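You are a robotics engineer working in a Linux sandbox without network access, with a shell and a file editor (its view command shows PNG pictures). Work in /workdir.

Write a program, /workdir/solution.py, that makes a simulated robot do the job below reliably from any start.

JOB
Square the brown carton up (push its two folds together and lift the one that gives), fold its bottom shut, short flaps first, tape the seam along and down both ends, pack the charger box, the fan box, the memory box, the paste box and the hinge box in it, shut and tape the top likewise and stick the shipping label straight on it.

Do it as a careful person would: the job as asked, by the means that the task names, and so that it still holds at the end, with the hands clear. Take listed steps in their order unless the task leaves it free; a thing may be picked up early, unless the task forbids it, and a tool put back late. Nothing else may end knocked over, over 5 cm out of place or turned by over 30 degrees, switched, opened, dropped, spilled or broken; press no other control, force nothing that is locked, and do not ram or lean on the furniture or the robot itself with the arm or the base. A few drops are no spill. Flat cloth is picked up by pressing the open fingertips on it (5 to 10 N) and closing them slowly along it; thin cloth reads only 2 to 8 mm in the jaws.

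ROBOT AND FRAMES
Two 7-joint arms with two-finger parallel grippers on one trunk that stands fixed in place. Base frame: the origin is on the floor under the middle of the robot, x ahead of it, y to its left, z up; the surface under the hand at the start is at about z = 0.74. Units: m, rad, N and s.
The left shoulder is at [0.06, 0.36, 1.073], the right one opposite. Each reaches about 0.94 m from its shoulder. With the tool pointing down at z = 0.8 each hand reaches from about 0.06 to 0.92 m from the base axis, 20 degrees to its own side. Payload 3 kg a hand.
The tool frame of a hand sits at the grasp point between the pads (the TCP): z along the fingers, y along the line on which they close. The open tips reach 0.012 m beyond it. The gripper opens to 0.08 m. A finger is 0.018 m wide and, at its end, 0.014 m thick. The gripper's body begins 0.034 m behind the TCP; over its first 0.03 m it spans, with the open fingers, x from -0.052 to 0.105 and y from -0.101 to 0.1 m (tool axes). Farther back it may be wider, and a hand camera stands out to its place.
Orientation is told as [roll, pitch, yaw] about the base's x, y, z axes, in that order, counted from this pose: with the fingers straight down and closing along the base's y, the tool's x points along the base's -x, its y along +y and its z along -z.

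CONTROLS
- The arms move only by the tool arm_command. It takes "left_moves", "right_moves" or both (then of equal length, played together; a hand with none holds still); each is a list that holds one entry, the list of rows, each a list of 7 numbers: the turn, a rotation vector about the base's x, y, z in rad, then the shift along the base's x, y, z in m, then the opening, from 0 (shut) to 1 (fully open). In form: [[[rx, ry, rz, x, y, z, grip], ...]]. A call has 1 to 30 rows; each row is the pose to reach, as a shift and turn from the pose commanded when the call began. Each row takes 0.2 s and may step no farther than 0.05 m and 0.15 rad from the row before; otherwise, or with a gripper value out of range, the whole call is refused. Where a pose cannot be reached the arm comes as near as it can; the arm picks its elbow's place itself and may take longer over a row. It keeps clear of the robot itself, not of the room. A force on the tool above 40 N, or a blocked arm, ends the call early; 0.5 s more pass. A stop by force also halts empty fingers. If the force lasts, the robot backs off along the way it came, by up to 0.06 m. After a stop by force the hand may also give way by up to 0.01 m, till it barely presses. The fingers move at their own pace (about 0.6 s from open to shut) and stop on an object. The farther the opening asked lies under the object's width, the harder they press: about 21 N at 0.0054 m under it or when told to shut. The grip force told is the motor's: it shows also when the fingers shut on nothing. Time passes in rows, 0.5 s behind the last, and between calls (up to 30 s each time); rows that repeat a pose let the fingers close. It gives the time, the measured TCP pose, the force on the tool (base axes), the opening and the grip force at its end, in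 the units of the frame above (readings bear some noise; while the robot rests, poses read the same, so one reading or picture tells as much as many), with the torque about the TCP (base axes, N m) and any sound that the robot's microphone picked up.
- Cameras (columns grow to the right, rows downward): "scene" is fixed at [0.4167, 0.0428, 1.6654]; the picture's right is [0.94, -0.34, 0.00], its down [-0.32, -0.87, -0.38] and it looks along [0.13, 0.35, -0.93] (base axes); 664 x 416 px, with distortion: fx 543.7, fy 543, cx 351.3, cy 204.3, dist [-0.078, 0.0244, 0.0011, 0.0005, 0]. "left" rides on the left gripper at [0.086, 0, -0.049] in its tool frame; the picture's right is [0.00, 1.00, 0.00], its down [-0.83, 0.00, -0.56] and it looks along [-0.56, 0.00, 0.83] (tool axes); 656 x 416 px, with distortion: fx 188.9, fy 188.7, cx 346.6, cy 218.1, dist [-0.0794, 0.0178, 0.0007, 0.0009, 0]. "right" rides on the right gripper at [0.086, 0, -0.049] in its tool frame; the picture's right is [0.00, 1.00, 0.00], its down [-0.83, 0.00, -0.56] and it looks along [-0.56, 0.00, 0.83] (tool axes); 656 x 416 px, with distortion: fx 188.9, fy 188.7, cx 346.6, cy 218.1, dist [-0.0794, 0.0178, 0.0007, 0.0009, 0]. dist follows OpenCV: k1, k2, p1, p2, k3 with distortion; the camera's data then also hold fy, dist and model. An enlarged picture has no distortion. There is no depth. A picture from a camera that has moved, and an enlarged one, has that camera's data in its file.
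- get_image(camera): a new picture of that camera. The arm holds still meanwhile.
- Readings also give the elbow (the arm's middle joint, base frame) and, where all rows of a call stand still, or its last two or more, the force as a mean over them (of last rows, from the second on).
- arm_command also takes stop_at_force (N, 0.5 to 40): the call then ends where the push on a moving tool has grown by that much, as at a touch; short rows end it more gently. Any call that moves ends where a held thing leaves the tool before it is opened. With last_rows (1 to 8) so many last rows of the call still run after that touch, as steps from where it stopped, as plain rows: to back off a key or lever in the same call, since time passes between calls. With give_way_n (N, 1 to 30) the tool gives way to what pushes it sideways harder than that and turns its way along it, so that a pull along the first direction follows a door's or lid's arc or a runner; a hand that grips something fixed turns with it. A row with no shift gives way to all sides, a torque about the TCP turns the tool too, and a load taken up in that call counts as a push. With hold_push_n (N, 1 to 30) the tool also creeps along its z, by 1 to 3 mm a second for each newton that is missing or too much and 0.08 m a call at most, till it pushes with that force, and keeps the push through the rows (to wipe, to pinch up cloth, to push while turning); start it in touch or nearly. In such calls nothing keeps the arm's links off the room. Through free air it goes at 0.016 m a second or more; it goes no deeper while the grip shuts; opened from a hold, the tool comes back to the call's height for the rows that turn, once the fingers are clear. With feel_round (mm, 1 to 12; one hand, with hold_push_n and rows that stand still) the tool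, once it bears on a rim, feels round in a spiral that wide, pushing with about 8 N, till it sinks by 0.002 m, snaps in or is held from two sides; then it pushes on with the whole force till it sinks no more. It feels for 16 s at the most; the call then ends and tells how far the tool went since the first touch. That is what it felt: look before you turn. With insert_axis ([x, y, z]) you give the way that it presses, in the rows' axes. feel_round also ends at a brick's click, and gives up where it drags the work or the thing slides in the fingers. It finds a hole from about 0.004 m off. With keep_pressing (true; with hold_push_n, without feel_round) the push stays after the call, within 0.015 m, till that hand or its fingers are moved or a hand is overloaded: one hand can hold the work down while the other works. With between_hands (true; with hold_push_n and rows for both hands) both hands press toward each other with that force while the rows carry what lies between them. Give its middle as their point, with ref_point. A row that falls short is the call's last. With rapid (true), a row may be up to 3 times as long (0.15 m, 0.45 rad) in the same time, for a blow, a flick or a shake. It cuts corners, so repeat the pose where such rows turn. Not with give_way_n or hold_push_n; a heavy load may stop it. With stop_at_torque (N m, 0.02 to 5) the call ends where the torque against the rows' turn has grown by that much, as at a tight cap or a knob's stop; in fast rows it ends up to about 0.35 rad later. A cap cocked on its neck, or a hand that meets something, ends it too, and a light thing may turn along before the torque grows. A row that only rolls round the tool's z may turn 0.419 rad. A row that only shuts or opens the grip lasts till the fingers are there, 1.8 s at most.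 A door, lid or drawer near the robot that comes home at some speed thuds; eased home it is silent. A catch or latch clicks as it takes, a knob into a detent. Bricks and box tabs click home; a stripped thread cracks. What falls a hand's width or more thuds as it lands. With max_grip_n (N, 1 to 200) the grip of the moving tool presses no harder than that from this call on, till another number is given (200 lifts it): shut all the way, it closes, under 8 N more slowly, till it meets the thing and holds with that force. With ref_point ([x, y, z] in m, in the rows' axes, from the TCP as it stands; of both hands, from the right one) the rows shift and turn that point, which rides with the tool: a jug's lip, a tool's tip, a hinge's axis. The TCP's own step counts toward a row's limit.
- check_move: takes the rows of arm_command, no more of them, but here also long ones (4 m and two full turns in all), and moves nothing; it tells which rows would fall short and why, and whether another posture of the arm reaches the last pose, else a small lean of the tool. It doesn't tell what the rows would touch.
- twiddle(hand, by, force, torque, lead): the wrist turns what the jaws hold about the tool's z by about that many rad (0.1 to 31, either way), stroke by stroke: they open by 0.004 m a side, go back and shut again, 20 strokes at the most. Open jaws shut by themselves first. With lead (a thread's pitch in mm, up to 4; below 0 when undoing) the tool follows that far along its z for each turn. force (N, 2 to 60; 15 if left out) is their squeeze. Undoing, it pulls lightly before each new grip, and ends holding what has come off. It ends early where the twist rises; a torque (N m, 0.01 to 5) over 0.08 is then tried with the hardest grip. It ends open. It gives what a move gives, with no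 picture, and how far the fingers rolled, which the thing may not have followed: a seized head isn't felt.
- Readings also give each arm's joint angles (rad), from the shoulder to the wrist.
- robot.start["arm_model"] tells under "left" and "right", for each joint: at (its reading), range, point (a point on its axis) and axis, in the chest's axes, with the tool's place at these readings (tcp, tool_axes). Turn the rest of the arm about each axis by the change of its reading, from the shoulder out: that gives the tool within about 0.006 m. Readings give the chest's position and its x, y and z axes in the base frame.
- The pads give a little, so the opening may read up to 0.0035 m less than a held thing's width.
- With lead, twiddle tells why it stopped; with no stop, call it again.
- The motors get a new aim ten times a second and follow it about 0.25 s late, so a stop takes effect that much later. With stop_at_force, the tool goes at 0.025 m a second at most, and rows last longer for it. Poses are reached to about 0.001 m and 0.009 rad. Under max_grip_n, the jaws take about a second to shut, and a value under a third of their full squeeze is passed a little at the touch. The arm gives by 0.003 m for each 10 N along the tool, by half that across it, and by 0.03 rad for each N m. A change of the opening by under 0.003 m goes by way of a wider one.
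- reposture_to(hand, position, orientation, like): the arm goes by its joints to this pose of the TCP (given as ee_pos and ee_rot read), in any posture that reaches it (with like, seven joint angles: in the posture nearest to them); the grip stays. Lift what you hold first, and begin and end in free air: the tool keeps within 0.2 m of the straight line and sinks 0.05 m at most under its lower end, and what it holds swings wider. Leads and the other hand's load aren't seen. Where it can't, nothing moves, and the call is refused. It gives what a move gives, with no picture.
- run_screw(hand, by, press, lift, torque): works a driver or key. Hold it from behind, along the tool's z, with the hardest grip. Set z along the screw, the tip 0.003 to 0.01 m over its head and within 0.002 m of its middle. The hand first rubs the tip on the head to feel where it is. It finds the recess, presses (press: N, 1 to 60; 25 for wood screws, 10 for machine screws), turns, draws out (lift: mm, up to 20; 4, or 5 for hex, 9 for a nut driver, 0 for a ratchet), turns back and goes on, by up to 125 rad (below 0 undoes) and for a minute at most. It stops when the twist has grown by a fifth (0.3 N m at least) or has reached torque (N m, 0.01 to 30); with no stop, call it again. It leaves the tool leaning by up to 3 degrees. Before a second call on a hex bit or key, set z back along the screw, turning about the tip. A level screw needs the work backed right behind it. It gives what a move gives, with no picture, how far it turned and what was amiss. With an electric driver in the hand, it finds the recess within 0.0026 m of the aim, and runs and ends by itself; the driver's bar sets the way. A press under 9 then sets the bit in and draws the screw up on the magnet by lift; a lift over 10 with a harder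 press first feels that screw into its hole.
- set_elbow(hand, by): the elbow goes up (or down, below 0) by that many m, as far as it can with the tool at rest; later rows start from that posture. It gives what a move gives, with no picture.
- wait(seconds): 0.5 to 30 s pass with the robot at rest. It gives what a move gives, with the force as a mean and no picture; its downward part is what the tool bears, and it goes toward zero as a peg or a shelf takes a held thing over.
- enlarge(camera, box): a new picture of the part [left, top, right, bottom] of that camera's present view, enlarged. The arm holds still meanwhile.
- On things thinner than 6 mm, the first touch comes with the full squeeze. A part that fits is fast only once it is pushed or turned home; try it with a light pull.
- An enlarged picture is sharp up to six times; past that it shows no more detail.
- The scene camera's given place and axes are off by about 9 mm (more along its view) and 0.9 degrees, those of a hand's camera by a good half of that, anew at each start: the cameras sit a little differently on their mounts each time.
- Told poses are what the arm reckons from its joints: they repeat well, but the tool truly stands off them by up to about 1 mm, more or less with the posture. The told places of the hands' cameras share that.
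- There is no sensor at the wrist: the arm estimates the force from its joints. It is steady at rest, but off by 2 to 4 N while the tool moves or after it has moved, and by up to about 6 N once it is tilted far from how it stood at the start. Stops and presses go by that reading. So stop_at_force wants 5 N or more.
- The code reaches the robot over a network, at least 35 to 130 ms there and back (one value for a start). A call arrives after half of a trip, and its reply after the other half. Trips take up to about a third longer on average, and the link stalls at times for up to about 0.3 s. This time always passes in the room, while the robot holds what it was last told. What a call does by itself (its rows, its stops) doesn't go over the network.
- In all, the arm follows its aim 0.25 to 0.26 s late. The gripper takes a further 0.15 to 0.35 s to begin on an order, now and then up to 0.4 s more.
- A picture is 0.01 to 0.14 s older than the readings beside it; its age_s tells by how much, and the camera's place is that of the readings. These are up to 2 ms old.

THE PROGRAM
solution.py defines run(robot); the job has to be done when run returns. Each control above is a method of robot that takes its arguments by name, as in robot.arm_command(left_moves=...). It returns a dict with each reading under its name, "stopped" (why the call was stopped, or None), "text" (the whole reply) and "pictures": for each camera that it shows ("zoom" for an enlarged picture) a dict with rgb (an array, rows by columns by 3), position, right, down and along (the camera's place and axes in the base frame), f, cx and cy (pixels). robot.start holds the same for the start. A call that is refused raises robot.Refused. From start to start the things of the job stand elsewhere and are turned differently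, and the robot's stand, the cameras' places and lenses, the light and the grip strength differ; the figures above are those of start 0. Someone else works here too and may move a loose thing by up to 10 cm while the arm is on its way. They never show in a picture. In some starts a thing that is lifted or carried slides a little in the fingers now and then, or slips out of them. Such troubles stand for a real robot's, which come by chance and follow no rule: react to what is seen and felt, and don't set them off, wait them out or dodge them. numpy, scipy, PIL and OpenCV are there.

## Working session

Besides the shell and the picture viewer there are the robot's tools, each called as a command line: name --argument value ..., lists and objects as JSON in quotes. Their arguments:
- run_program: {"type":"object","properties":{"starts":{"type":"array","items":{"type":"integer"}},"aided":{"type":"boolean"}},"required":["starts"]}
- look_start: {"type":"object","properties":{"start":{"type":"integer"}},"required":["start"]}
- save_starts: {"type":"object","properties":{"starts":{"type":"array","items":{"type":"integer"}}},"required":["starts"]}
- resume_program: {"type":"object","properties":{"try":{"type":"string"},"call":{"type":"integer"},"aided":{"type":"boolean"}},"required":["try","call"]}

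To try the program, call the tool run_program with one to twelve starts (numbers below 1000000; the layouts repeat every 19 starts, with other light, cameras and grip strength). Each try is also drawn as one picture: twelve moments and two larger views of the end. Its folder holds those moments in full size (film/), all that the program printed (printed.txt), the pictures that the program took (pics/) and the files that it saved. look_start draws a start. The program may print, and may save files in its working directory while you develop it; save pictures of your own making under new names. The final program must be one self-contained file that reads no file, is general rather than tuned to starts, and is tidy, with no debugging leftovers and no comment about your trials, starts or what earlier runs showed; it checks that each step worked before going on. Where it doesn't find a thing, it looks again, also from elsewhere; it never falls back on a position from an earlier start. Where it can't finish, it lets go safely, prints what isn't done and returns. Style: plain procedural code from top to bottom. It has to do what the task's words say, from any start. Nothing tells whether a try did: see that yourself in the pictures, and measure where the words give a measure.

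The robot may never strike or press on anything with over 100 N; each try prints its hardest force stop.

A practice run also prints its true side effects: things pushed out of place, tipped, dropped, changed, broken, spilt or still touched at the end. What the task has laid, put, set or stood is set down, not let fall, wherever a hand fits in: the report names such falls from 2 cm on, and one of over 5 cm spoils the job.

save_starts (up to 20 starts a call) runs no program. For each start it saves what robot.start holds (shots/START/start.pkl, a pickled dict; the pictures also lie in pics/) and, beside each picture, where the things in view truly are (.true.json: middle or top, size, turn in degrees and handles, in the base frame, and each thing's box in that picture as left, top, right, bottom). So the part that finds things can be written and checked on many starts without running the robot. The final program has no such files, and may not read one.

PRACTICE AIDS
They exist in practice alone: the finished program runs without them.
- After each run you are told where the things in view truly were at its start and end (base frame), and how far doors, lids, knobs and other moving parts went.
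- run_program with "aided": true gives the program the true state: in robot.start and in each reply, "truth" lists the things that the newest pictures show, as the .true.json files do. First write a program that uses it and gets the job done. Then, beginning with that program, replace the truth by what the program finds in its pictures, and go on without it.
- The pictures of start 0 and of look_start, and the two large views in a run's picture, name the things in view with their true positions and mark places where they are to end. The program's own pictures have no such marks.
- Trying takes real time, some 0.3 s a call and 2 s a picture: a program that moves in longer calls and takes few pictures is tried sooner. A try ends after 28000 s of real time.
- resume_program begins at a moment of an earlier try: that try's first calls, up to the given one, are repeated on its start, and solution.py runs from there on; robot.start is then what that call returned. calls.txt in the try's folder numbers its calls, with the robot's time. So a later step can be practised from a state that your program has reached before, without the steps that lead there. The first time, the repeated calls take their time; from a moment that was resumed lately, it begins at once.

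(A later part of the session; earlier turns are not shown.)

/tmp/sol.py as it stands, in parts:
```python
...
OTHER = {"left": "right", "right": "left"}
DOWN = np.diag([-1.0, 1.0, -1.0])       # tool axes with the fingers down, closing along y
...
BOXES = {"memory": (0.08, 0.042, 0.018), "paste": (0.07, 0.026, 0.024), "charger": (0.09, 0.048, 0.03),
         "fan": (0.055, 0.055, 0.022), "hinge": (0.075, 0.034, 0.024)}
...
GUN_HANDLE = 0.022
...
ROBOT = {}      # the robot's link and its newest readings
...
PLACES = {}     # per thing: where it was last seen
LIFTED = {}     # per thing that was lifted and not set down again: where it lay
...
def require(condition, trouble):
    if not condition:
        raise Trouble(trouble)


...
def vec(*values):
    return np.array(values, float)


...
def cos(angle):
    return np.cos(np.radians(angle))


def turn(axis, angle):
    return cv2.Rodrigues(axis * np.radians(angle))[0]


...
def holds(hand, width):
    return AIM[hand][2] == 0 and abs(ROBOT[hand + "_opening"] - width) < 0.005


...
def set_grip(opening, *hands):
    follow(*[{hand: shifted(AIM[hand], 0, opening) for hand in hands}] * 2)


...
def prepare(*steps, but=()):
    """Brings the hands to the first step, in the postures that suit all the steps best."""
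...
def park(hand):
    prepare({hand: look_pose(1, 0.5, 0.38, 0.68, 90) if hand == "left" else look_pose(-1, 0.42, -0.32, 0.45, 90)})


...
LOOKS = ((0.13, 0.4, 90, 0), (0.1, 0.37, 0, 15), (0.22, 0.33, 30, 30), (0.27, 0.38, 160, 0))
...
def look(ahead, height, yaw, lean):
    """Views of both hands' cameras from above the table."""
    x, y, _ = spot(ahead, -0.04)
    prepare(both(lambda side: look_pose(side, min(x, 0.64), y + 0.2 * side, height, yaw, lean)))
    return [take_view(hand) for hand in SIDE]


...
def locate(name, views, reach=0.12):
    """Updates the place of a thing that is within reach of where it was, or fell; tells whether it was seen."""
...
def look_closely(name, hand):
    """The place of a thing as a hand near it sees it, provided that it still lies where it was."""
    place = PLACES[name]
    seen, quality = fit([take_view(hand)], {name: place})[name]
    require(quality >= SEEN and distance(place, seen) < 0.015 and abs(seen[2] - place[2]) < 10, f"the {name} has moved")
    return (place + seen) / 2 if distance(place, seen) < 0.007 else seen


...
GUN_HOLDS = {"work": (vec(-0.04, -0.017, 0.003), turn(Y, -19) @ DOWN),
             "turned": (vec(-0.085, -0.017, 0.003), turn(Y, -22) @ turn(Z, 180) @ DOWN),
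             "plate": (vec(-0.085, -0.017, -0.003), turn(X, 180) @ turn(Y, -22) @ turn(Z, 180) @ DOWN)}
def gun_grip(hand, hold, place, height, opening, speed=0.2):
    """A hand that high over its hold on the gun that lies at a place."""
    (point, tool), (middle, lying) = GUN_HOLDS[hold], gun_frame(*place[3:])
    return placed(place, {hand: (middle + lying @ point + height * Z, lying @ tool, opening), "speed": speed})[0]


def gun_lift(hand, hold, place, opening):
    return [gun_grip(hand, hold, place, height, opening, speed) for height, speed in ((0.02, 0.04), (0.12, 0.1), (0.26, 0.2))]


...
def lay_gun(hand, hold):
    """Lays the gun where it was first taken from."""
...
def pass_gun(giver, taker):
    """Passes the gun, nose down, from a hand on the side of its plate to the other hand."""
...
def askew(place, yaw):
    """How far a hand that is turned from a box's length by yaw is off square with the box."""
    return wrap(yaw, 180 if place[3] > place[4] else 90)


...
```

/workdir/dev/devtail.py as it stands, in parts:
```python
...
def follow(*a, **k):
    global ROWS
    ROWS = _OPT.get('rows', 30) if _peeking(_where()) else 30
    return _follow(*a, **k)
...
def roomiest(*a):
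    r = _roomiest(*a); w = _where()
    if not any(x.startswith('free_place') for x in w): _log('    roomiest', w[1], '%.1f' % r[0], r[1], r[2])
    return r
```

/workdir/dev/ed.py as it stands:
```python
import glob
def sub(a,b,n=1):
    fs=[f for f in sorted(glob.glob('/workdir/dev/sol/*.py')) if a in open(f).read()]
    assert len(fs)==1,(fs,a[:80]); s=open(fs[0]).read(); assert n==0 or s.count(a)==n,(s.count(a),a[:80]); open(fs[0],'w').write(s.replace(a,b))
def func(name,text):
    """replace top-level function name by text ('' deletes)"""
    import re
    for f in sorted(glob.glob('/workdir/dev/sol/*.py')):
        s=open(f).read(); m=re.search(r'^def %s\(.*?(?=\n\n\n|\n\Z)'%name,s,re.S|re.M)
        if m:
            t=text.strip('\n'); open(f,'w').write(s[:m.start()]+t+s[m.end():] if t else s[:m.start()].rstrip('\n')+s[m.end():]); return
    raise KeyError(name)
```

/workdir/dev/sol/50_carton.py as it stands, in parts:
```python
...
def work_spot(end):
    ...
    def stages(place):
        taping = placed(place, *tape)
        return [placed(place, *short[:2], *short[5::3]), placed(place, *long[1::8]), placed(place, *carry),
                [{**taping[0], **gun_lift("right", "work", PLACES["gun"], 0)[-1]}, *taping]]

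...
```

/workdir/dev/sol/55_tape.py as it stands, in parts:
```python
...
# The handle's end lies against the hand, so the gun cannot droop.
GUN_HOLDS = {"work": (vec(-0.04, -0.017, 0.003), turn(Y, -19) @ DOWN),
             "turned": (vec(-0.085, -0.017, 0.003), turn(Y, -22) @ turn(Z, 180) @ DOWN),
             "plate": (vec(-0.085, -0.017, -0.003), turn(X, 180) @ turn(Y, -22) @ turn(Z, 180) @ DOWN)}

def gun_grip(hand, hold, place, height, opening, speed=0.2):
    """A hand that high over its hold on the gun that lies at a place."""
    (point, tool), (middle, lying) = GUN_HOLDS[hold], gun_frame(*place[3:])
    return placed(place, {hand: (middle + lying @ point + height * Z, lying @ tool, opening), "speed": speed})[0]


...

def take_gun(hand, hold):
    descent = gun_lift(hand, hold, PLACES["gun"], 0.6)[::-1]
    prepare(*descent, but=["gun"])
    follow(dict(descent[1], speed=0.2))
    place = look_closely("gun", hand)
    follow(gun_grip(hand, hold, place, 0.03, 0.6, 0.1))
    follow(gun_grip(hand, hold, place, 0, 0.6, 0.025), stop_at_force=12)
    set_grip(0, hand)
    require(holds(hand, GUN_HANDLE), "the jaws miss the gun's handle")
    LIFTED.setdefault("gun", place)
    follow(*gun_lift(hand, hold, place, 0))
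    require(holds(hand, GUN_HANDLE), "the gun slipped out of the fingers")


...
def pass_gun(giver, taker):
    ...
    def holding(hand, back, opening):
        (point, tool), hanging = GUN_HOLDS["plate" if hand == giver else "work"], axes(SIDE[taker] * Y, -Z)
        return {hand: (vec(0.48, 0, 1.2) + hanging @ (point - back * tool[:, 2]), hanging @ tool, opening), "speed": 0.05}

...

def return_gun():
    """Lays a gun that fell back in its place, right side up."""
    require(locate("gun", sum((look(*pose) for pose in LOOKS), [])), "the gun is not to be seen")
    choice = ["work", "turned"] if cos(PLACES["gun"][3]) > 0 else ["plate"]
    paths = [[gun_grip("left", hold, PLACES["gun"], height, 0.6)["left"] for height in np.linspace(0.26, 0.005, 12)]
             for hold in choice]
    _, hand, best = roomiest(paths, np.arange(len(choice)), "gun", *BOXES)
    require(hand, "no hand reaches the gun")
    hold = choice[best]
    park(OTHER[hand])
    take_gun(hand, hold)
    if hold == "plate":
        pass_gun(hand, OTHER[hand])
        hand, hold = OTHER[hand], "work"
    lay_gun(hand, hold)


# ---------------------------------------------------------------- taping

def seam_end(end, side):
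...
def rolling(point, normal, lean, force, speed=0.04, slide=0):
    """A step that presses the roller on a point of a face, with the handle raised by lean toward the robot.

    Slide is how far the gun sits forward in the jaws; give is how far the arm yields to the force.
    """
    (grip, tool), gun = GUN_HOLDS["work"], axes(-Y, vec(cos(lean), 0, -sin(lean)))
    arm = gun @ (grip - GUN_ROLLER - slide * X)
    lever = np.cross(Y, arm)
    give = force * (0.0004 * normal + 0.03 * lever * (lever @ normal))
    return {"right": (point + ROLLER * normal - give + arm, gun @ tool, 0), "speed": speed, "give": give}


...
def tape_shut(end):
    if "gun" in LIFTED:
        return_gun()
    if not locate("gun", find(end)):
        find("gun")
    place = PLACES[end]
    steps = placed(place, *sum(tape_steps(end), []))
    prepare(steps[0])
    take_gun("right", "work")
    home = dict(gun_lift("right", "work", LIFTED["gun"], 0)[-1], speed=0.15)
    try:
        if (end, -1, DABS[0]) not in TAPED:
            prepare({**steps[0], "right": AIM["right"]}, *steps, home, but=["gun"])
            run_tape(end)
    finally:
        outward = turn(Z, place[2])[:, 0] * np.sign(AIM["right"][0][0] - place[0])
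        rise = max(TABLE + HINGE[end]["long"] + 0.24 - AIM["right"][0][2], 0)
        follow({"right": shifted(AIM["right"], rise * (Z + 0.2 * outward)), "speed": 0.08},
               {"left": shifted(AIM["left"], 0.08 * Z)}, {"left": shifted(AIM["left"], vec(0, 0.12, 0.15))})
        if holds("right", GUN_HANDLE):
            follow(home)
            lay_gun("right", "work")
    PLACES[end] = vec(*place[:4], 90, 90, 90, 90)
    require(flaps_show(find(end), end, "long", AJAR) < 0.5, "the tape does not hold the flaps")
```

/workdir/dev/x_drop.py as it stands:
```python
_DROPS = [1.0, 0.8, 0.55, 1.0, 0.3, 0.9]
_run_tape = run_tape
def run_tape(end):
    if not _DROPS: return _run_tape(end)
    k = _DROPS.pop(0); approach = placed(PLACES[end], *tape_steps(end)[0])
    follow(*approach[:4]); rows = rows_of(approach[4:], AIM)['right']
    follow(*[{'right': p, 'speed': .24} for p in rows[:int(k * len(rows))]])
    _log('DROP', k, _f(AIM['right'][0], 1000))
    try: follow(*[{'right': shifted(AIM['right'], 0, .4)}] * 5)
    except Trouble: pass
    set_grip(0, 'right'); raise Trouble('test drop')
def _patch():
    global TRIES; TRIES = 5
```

```bash
cd /workdir; cp -r dev/sol /tmp/sol_057; cd dev; python3 - <<'EOF'
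from ed import *
sub('''GUN_HOLDS = {"work": (vec(-0.04, -0.017, 0.003), turn(Y, -19) @ DOWN),
             "turned": (vec(-0.085, -0.017, 0.003), turn(Y, -22) @ turn(Z, 180) @ DOWN),
             "plate": (vec(-0.085, -0.017, -0.003), turn(X, 180) @ turn(Y, -22) @ turn(Z, 180) @ DOWN)}''',
'''WORK_HOLD = vec(-0.04, -0.017, 0.003), turn(Y, -19) @ DOWN
TURNED_HOLD = vec(-0.085, -0.017, 0.003), turn(Y, -22) @ turn(Z, 180) @ DOWN
PLATE_HOLD = vec(-0.085, -0.017, -0.003), turn(X, 180) @ TURNED_HOLD[1]''')
sub('(point, tool), (middle, lying) = GUN_HOLDS[hold], gun_frame','(point, tool), (middle, lying) = hold, gun_frame')
sub('GUN_HOLDS["plate" if hand == giver else "work"]','PLATE_HOLD if hand == giver else WORK_HOLD')
sub('GUN_HOLDS["work"]','WORK_HOLD',2)
sub('gun_lift("right", "work", PLACES["gun"], 0)','gun_lift("right", WORK_HOLD, PLACES["gun"], 0)')
func('return_gun','''
def return_gun():
    """Lays a gun that fell back in its place, right side up; where room is short, the jaws take it askew."""
    require(locate("gun", sum((look(*pose) for pose in LOOKS), [])), "the gun is not to be seen")
    ways = [(hold, (hold[0], turn(Z, yaw) @ turn(X, roll) @ hold[1]), (hold is TURNED_HOLD) + (abs(yaw) + abs(roll)) / 10)
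            for hold in ([WORK_HOLD, TURNED_HOLD] if cos(PLACES["gun"][3]) > 0 else [PLATE_HOLD])
            for yaw, roll in itertools.product((0, -12, 12, -25, 25), repeat=2)]
    paths = [[gun_grip("left", askew_hold, PLACES["gun"], height, gun_opening(askew_hold))["left"]
              for height in np.linspace(0.26, 0.005, 12)] for _, askew_hold, _ in ways]
    _, hand, best = roomiest(paths, [cost for *_, cost in ways], "gun", *BOXES)
    require(hand, "no hand reaches the gun")
    hold, askew_hold, _ = ways[best]
    park(OTHER[hand])
    take_gun(hand, askew_hold)
    if hold is PLATE_HOLD:
        pass_gun(hand, OTHER[hand])
        hand, hold = OTHER[hand], WORK_HOLD
    lay_gun(hand, hold)
''')
sub('take_gun("right", "work")','take_gun("right", WORK_HOLD)')
sub('gun_lift("right", "work", LIFTED','gun_lift("right", WORK_HOLD, LIFTED')
sub('lay_gun("right", "work")','lay_gun("right", WORK_HOLD)')
func('take_gun','''
def gun_opening(hold):
    """The opening that leaves the handle play on both sides."""
    return (np.abs(hold[1][:, 1]) @ (0.018, GUN_HANDLE, 0.02) + 0.026) / 0.08


def take_gun(hand, hold):
    opening = gun_opening(hold)
    descent = gun_lift(hand, hold, PLACES["gun"], opening)[::-1]
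    prepare(*descent, but=["gun"])
    follow(dict(descent[1], speed=0.2))
    place = look_closely("gun", hand)
    follow(gun_grip(hand, hold, place, 0.03, opening, 0.1))
    follow(gun_grip(hand, hold, place, 0, opening, 0.025), stop_at_force=12)
    set_grip(0, hand)
    require(ROBOT[hand + "_opening"] > GUN_HANDLE / 2, "the jaws miss the gun's handle")
    LIFTED.setdefault("gun", place)
    lift = gun_lift(hand, hold, place, 0)
    for steps in (lift[:1], lift[1:]):
        follow(*steps)
        require(holds(hand, GUN_HANDLE), "the gun does not stay in the fingers")
''')
EOF
cd ..; python3 dev/build.py resume=056_start44:3 last=3 extra=dev/x_drop.py; cat dev/devtail.py | head -80
```

```text
resume /workdir/runs/056_start44 call 76 t 245.5 ['75 245.5 s arm_command', '76 245.6 s get_image', '77 247.4 s reposture_to']
1835 lines


# ================================================================ DEV TAIL
import sys as _sys, pickle as _pk, time as _time, copy as _copy, base64 as _b64, traceback as _tb
_LOG = open('log.txt', 'w'); _D = {'n': 0, 'job': -1, 'states': {}, 'views': [], 'truth': {}, 'finds': []}
_LOW = ('call', 'follow', 'travel', 'set_grip', '<listcomp>', '<lambda>', '<dictcomp>', 'run', '_w', '_m', '_where', '<genexpr>', '_job', 'succeeds')
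def _log(*a): print(*a, file=_LOG, flush=True)
def _f(v, k=1, d=0): return '(' + ','.join('%.*f' % (d, x * k) for x in v) + ')'
def _pl(p): return '(%.4f,%.4f' % tuple(p[:2]) + ''.join(',%.1f' % x for x in p[2:] if abs(x) > .1 or x == 0 or x == p[2]) + ')'
def _where():
    f = _sys._getframe(); st = []
    while f:
        if f.f_globals is globals() and f.f_code.co_name not in _LOW: st.append('%s:%d' % (f.f_code.co_name, f.f_lineno - f.f_code.co_firstlineno))
        f = f.f_back
    return st
class _Stop(BaseException): pass
class _Proxy:
    def __init__(s, robot): s._r = robot; s.Refused = robot.Refused; s.start = robot.start
    def __getattr__(s, name):
        def _m(**kw):
            st = _where(); w = '<'.join(st[:3 if st and st[0].startswith(('prepare', 'take_view')) else 1])
            try: r = getattr(s._r, name)(**kw)
            except s.Refused as e:
                _log('  REFUSED', name, kw.get('hand', ''), w, str(e)[:300]); raise
            _D['n'] += 1
            for t in r.get('truth') or []: _D['truth'][t['name']] = dict(t, n=_D['n'])
            if name in ('get_image', 'enlarge'):
                p = next(iter(r['pictures'].values()))
                _D['views'].append({'n': _D['n'], 'camera': kw['camera'], 'where': w, 'truth': r.get('truth'), 'places': _copy.deepcopy(PLACES), 'cameras': _copy.deepcopy(CAMERAS),
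                    'png': cv2.imencode('.png', np.asarray(p['rgb'], np.uint8))[1].tobytes() if _OPT.get('png') else None,
                    'pic': {k: v for k, v in p.items() if k != 'rgb'}, 'robot': {k: v for k, v in ROBOT.items() if k not in ('link', 'pictures', 'truth', 'text')}})
                p['n'] = _D['n']
                return r
            o = '#%d t%.0f %s %s' % (_D['n'], r['time_s'], {'arm_command': 'mv', 'reposture_to': 'rp'}.get(name, name), w)
            for h in SIDE:
                if h + '_moves' in kw or name == 'wait':
                    e = np.array(r[h + '_ee_pos']) - AIM[h][0] - (kw[h + '_moves'][0][-1][3:6] if name != 'wait' else 0)
                    o += ' |%s e%s F%s o%.1f' % (h[0], _f(e, 1000), _f(r[h + '_force']), r[h + '_opening'] * 1000)
            if 'hand' in kw: o += ' %s q%s' % (kw['hand'][0], _f(r[kw['hand'] + '_joint angles'], 1, 1)) + ' dq%.2f' % np.abs(np.array(r[kw['hand'] + '_joint angles']) - kw.get('like', 0)).max()
            if r['stopped']: o += ' STOPPED ' + str(r['stopped'])[:200]
            for k in r:
                if not any(x in k for x in ('_ee_', '_force', 'torque', 'opening', 'joint', 'elbow', 'chest', 'truth', 'pictures', 'text', 'time_s', 'stopped', 'stops so', 'mean force', 'hardest press')): o += ' [%s: %s]' % (k, str(r[k])[:200])
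            if _peeking(st) and 'right_moves' in kw: o += ' T' + _f(r['right_ft_torque'], 1, 1) + ' g%.0f' % r['right_grasp_force']
            _log(o)
            if _peeking(st) and not st[0].startswith('prepare'):
                ROBOT.update(r); _peek()
            return r
        return _m
def _peeking(st): return any(x.split(':')[0] in _OPT.get('peek', ()) for x in st[:1])
def _peek(size=None):
    c = _D['scene']; p = PLACES.get('bottom', PLACES.get('top', PLACES.get('flat'))); d = vec(p[0], p[1], .9) - c['position']; z = d @ c['along']; size = size or _OPT.get('size', .55)
    u, v, w = c['cx'] + c['f'] * (d @ c['right']) / z, c['cy'] + c['f'] * (d @ c['down']) / z, c['f'] * size / z / 2
    try: ROBOT['link'].enlarge(camera='scene', box=[int(max(0, u - w)), int(max(0, v - .7 * w)), int(min(663, u + w)), int(min(415, v + .7 * w))])
    except ROBOT['link'].Refused: ROBOT['link'].get_image(camera='scene')
    T = {k: t for k, t in _D['truth'].items() if t['n'] == _D['n']}; o = '       peek'
    for k in ('brown carton inside', 'brown carton', 'brown carton back wall'):
        if k in T: t = T[k]; o += ' %s%s %s' % (k[13:], _f(t.get('top', t.get('centre')), 1000), t.get('yaw', '')); break
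    for h in [h for h in SIDE if 'red tape gun' in T and .01 < ROBOT[h + '_opening'] < .03]:
        t = T['red tape gun']; p, R = pose_now(h); o += ' gun in tool %s h%s' % (_f((t['centre'] - p) @ R, 1000), _f((t['handles'][0] - p) @ R, 1000))
    _log(o, _flaps())
_follow = follow
def follow(*a, **k):
    global ROWS
    ROWS = _OPT.get('rows', 30) if _peeking(_where()) else 30
    return _follow(*a, **k)
def _true(name):
    T = _D['truth']; k = {'gun': 'red tape gun', 'label': 'shipping label', 'leaflet': 'carton leaflet'}.get(name, name + ' box')
    if name in ('flat', 'bottom', 'top'):
        t = T.get('brown carton inside')
        if not t: return None
        a = t['yaw'] + 90
        if name == 'flat': return vec(t['top'][0] + .04 * cos(a) + .075 * sin(a), t['top'][1] + .04 * sin(a) - .075 * cos(a), a), t['n']
        return vec(*t['top'][:2], t['yaw']), t['n']
    if k not in T: return None
    t = T[k]; p = vec(*t['centre'][:2], t['yaw'] + 90 * (name in ('label', 'leaflet')))
    return (moved(p, -.0965 * X) if name == 'leaflet' else p), t['n']
def _cmp(name):
    t = _true(name); p = PLACES[name]
    return '%s %s' % (name, _pl(p)) + ('' if t is None else ' ERR%s %.1f%s' % (_f(p[:2] - t[0][:2], 1000), wrap(p[2] - t[0][2], 90 if name == 'fan' else 180), '' if _D['n'] - t[1] < 8 else ' (old)'))
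def _flaps():
```

```bash
cd /workdir; sed -i 's/^_DROPS = .*/_DROPS = [0.55, 0.8, 0.3, 0.9, 1.0]/' dev/x_drop.py; python3 dev/build.py resume=056_start44:3 last=3 extra=dev/x_drop.py
```

```text
resume /workdir/runs/056_start44 call 76 t 245.5 ['75 245.5 s arm_command', '76 245.6 s get_image', '77 247.4 s reposture_to']
1835 lines
```

resume_program --try "056_start44" --call 76 --aided true

```text
start 44: the program ran to its end; ended at 795 s after 284 calls; force stops 0; side effects: none; picture: runs/058_start44/film.png
truly, at the start (base frame, m): charger box middle [0.683, 0.391, 0.755], turned 0.0 degrees; brown carton inside top [0.476, 0.176, 0.818], turned -111.0 degrees; fan box middle [0.726, 0.243, 0.751], turned -53.0 degrees; memory box middle [0.694, 0.128, 0.749], turned -86.0 degrees; paste box middle [0.756, 0.124, 0.752], turned -90.0 degrees; hinge box middle [0.661, 0.012, 0.752], turned -23.0 degrees; shipping label middle [0.45, 0.432, 0.815], turned -99.0 degrees; label feeder middle [0.475, 0.428, 0.777], turned -99.0 degrees; brown carton back top flap middle [0.537, -0.008, 0.751], turned to 0.0 degrees (shut 90.0, open 0.0); brown carton right top flap middle [0.521, -0.04, 0.744], turned to -0.0 degrees (shut 90.0, open 0.0); brown carton left bottom flap middle [0.451, 0.223, 0.748], turned to 0.0 degrees (shut 90.0, open 0.0); red tape gun middle [0.552, -0.161, 0.769], turned 10.0 degrees; brown carton back wall middle [0.459, 0.022, 0.751], turned to 178.0 degrees (shut 90.0, open 0.0); brown carton front top flap middle [0.591, 0.131, 0.742], turned to 0.0 degrees (shut 90.0, open 0.0); brown carton right wall middle [0.446, -0.011, 0.744], turned to 2.0 degrees (shut 90.0, open 0.0); brown carton left top flap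 middle [0.6, 0.166, 0.748], turned to 0.0 degrees (shut 90.0, open 0.0)
truly, at the end (base frame, m): brown carton middle [0.477, 0.213, 0.861], turned -166.0 degrees; charger box middle [0.683, 0.391, 0.755], turned 0.0 degrees; fan box middle [0.726, 0.243, 0.751], turned -53.0 degrees; memory box middle [0.694, 0.128, 0.749], turned -86.0 degrees; paste box middle [0.75, 0.124, 0.752], turned -87.0 degrees; hinge box middle [0.623, -0.074, 0.752], turned -19.0 degrees; shipping label middle [0.45, 0.432, 0.815], turned -99.0 degrees; brown carton front bottom flap middle [0.485, 0.183, 0.93], turned to 53.2 degrees (shut 90.0, open 0.0); brown carton left bottom flap middle [0.565, 0.157, 0.903], turned to 89.8 degrees (shut 90.0, open 0.0); brown carton back bottom flap middle [0.503, 0.093, 0.93], turned to 53.2 degrees (shut 90.0, open 0.0); brown carton left wall middle [0.603, 0.165, 0.861], turned to 88.3 degrees (shut 90.0, open 0.0); brown carton back wall middle [0.511, 0.063, 0.861], turned to 91.7 degrees (shut 90.0, open 0.0); brown carton right bottom flap middle [0.423, 0.119, 0.904], turned to 88.4 degrees (shut 90.0, open 0.0); brown carton left top flap middle [0.602, 0.165, 0.782], turned to 1.2 degrees (shut 90.0, open 0.0); label feeder middle [0.475, 0.428, 0.777], turned -99.0 degrees; brown carton back top flap middle [0.511, 0.064, 0.778], turned to 0.7 degrees (shut 90.0, open 0.0)
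truly, parts that move: brown carton back top flap turns from 90 (shut) to 0 (open) degrees: 0 at the start, 0 to 1.7 on the way, 0.7 at the end; brown carton right top flap turns from 90 (shut) to 0 (open) degrees: -0 at the start, -0 to -0 on the way, -0 at the end; brown carton left bottom flap turns from 90 (shut) to 0 (open) degrees: 0 at the start, 0 to 90.1 on the way, 89.8 at the end; brown carton back wall turns from 90 (shut) to 0 (open) degrees: 178 at the start, 91.4 to 178 on the way, 91.7 at the end; brown carton front top flap turns from 90 (shut) to 0 (open) degrees: 0 at the start, 0 to 1.5 on the way, 1.5 at the end; brown carton right wall turns from 90 (shut) to 0 (open) degrees: 2 at the start, 2 to 88.6 on the way, 88.3 at the end; brown carton left top flap turns from 90 (shut) to 0 (open) degrees: 0 at the start, 0 to 1.2 on the way, 1.2 at the end; brown carton front bottom flap turns from 90 (shut) to 0 (open) degrees: 53 at the start, 53 to 90.3 on the way, 53.2 at the end
Trouble in taping the bottom: test drop.
Trouble in taping the bottom: no hand reaches the gun.
Trouble in taping the bottom: no hand reaches the gun.
Trouble in taping the bottom: no hand reaches the gun.
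Trouble in taping the bottom: no hand reaches the gun.
Trouble in taping the bottom: no hand reaches the gun.
Trouble in taping the bottom: no hand reaches the gun.
Trouble in taping the bottom: no hand reaches the gun.
Trouble in taping the bottom: no hand reaches the gun.
Trouble in taping the bottom: no hand reaches the gun.
Not done: taping the bottom, turning the carton over, packing the memory box, packing the paste box, packing the charger box, packing the fan box, packing the hinge box, folding the top, taping the top, sticking the label on, pressing the label down.
```

```bash
cd /workdir; grep -v "^#" runs/058_start44/log.txt | cut -c1-220 | head -30; ls runs/058_start44/film | head -20
```

```text
JOB 3 tape_shut ('bottom',) at call 76
    fit bottom q91 (cpu 0.4)
    fit bottom q91 (cpu 0.4)
    locate True bottom (0.4940,0.1367,14.2,2.1,84.7,84.3,58.7,53.7) bbf=53 btf=1 bw=91 fbf=53 ftf=1 lbf=90 lw=89 rbf=88 rw=89 (cpu 0.9)
    fit gun q92 (cpu 0.1)
    fit gun q92 (cpu 0.1)
    locate True gun (0.5509,-0.1600,10.3,0.0,0.0,0.0)  (cpu 0.3)
    fit gun q83 (cpu 0.2)
DROP 0.55 (616,35,1103)
TROUBLE run_tape test drop
    fit gun q3 (cpu 1.0)
    fit gun q27 (cpu 1.2)
    fit gun q26 (cpu 0.7)
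    fit gun q10 (cpu 0.6)
    fit gun q24 (cpu 0.9)
    fit gun q27 (cpu 0.8)
    fit gun q10 (cpu 1.1)
    fit gun q33 (cpu 0.8)
    fit gun q35 (cpu 1.1)
    fit gun q9 (cpu 0.8)
    fit gun q36 (cpu 1.0)
    fit gun q36 (cpu 0.7)
    fit gun q8 (cpu 0.9)
    fit gun q36 (cpu 0.9)
    fit gun q37 (cpu 0.7)
    fit gun q11 (cpu 0.9)
    fit gun q34 (cpu 0.9)
    fit gun q35 (cpu 0.9)
    fit gun q11 (cpu 1.0)
    fit gun q44 (cpu 0.7)
00_246s.png
01_260s.png
02_285s.png
03_318s.png
04_363s.png
05_423s.png
06_482s.png
07_539s.png
08_599s.png
09_678s.png
10_789s.png
11_795s.png
```

View /workdir/runs/058_start44/film.png

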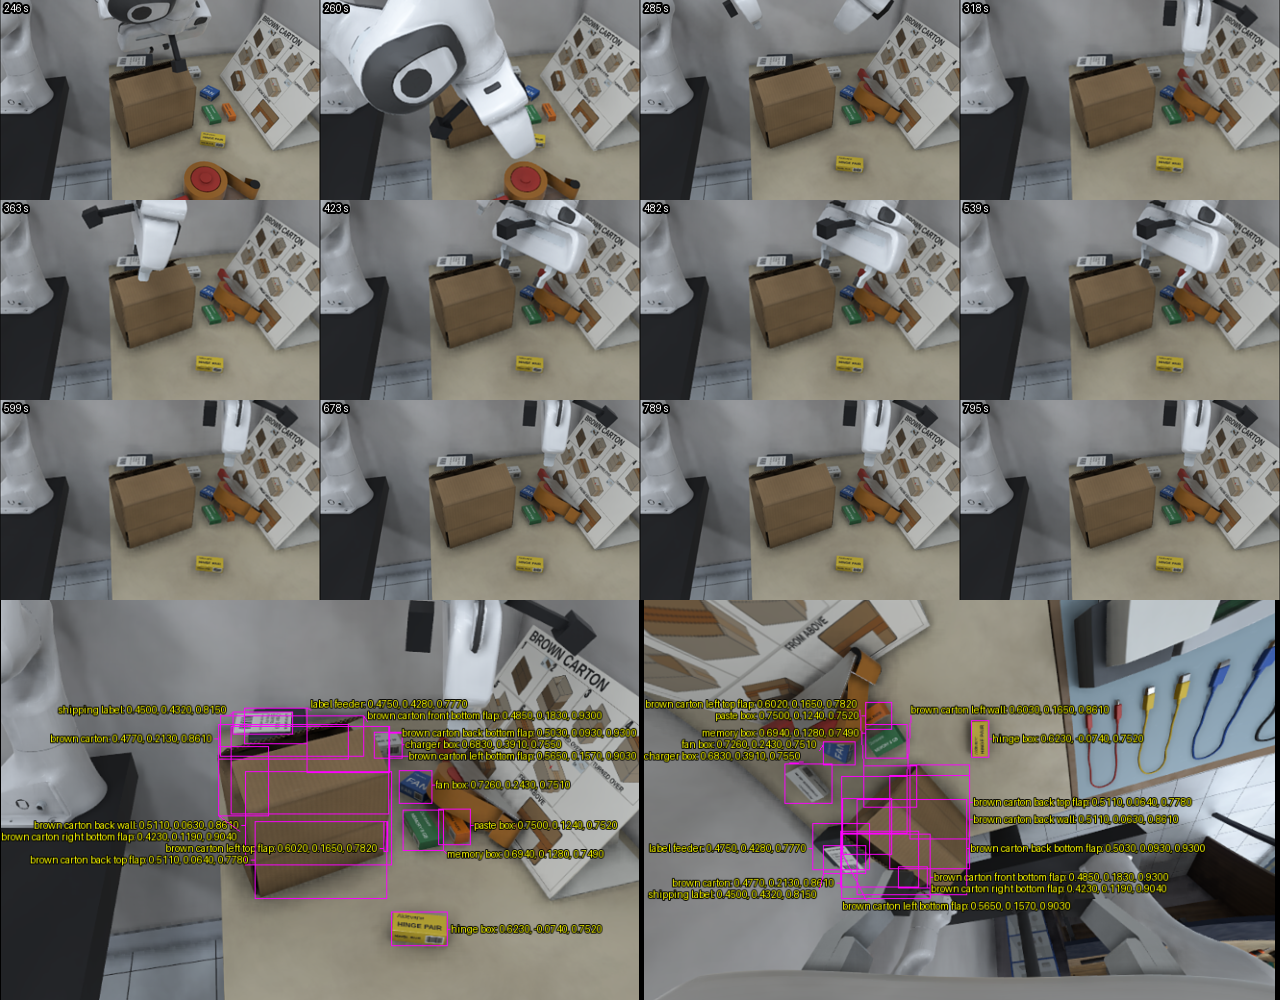

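```bash
cd /workdir; python3 dev/build.py; (HIDE=look,put_in timeout 500 python3 dev/dry2.py 0,5 2>&1 | tail -20)
```

```text
1822 lines
  run_tape:bot: r.q5 0
  stick_on_wall:bot: r.q5 0
  stick_on_wall<run_tapebottom SHORT: right 11
  run_tape<tape_shutbottom SHORT: right 5
  stick_on_wall:top: r.q5 77
  take_label:: l.q5 54
  (0.080,-0.040,-12)-1+1 (0.115,-0.060,12) (0.085,-0.055,0) lean40 (0.085,-0.030,90)
  m:l180,8 p:l30,20 c:l0,8 f:l90,8 h:l0,8 (0.140,-0.060,12) ('left', 50, 0, -1)
== 5: 327 calls, 766 s sim, cpu 118
  stand_up:~: l.q4 29
  stand_up:: l.q4 23 r.hand/gun -1
  run_tape:bot: l.q4 40 r.q5 42
  stick_on_wall:bot: l.q4 76 r.q5 25
  lay_gun:: r.q6 53 r.q7 0
  turn_over:~: l.q4 77
  turn_over:: l.q4 49
  push_flaps:top: l.q4 68
  stick_on_wall:top: r.q4 78
  (0.110,-0.040,0)-1+1 (0.160,-0.025,18) (0.120,-0.055,0) lean40 (0.120,-0.030,90)
  DRAGm+ m:l30,8 p:l30,32 c:l195,20 f:l180,8 h:l180,8 (0.200,-0.060,18) ('right', 40, 50, 1)
```

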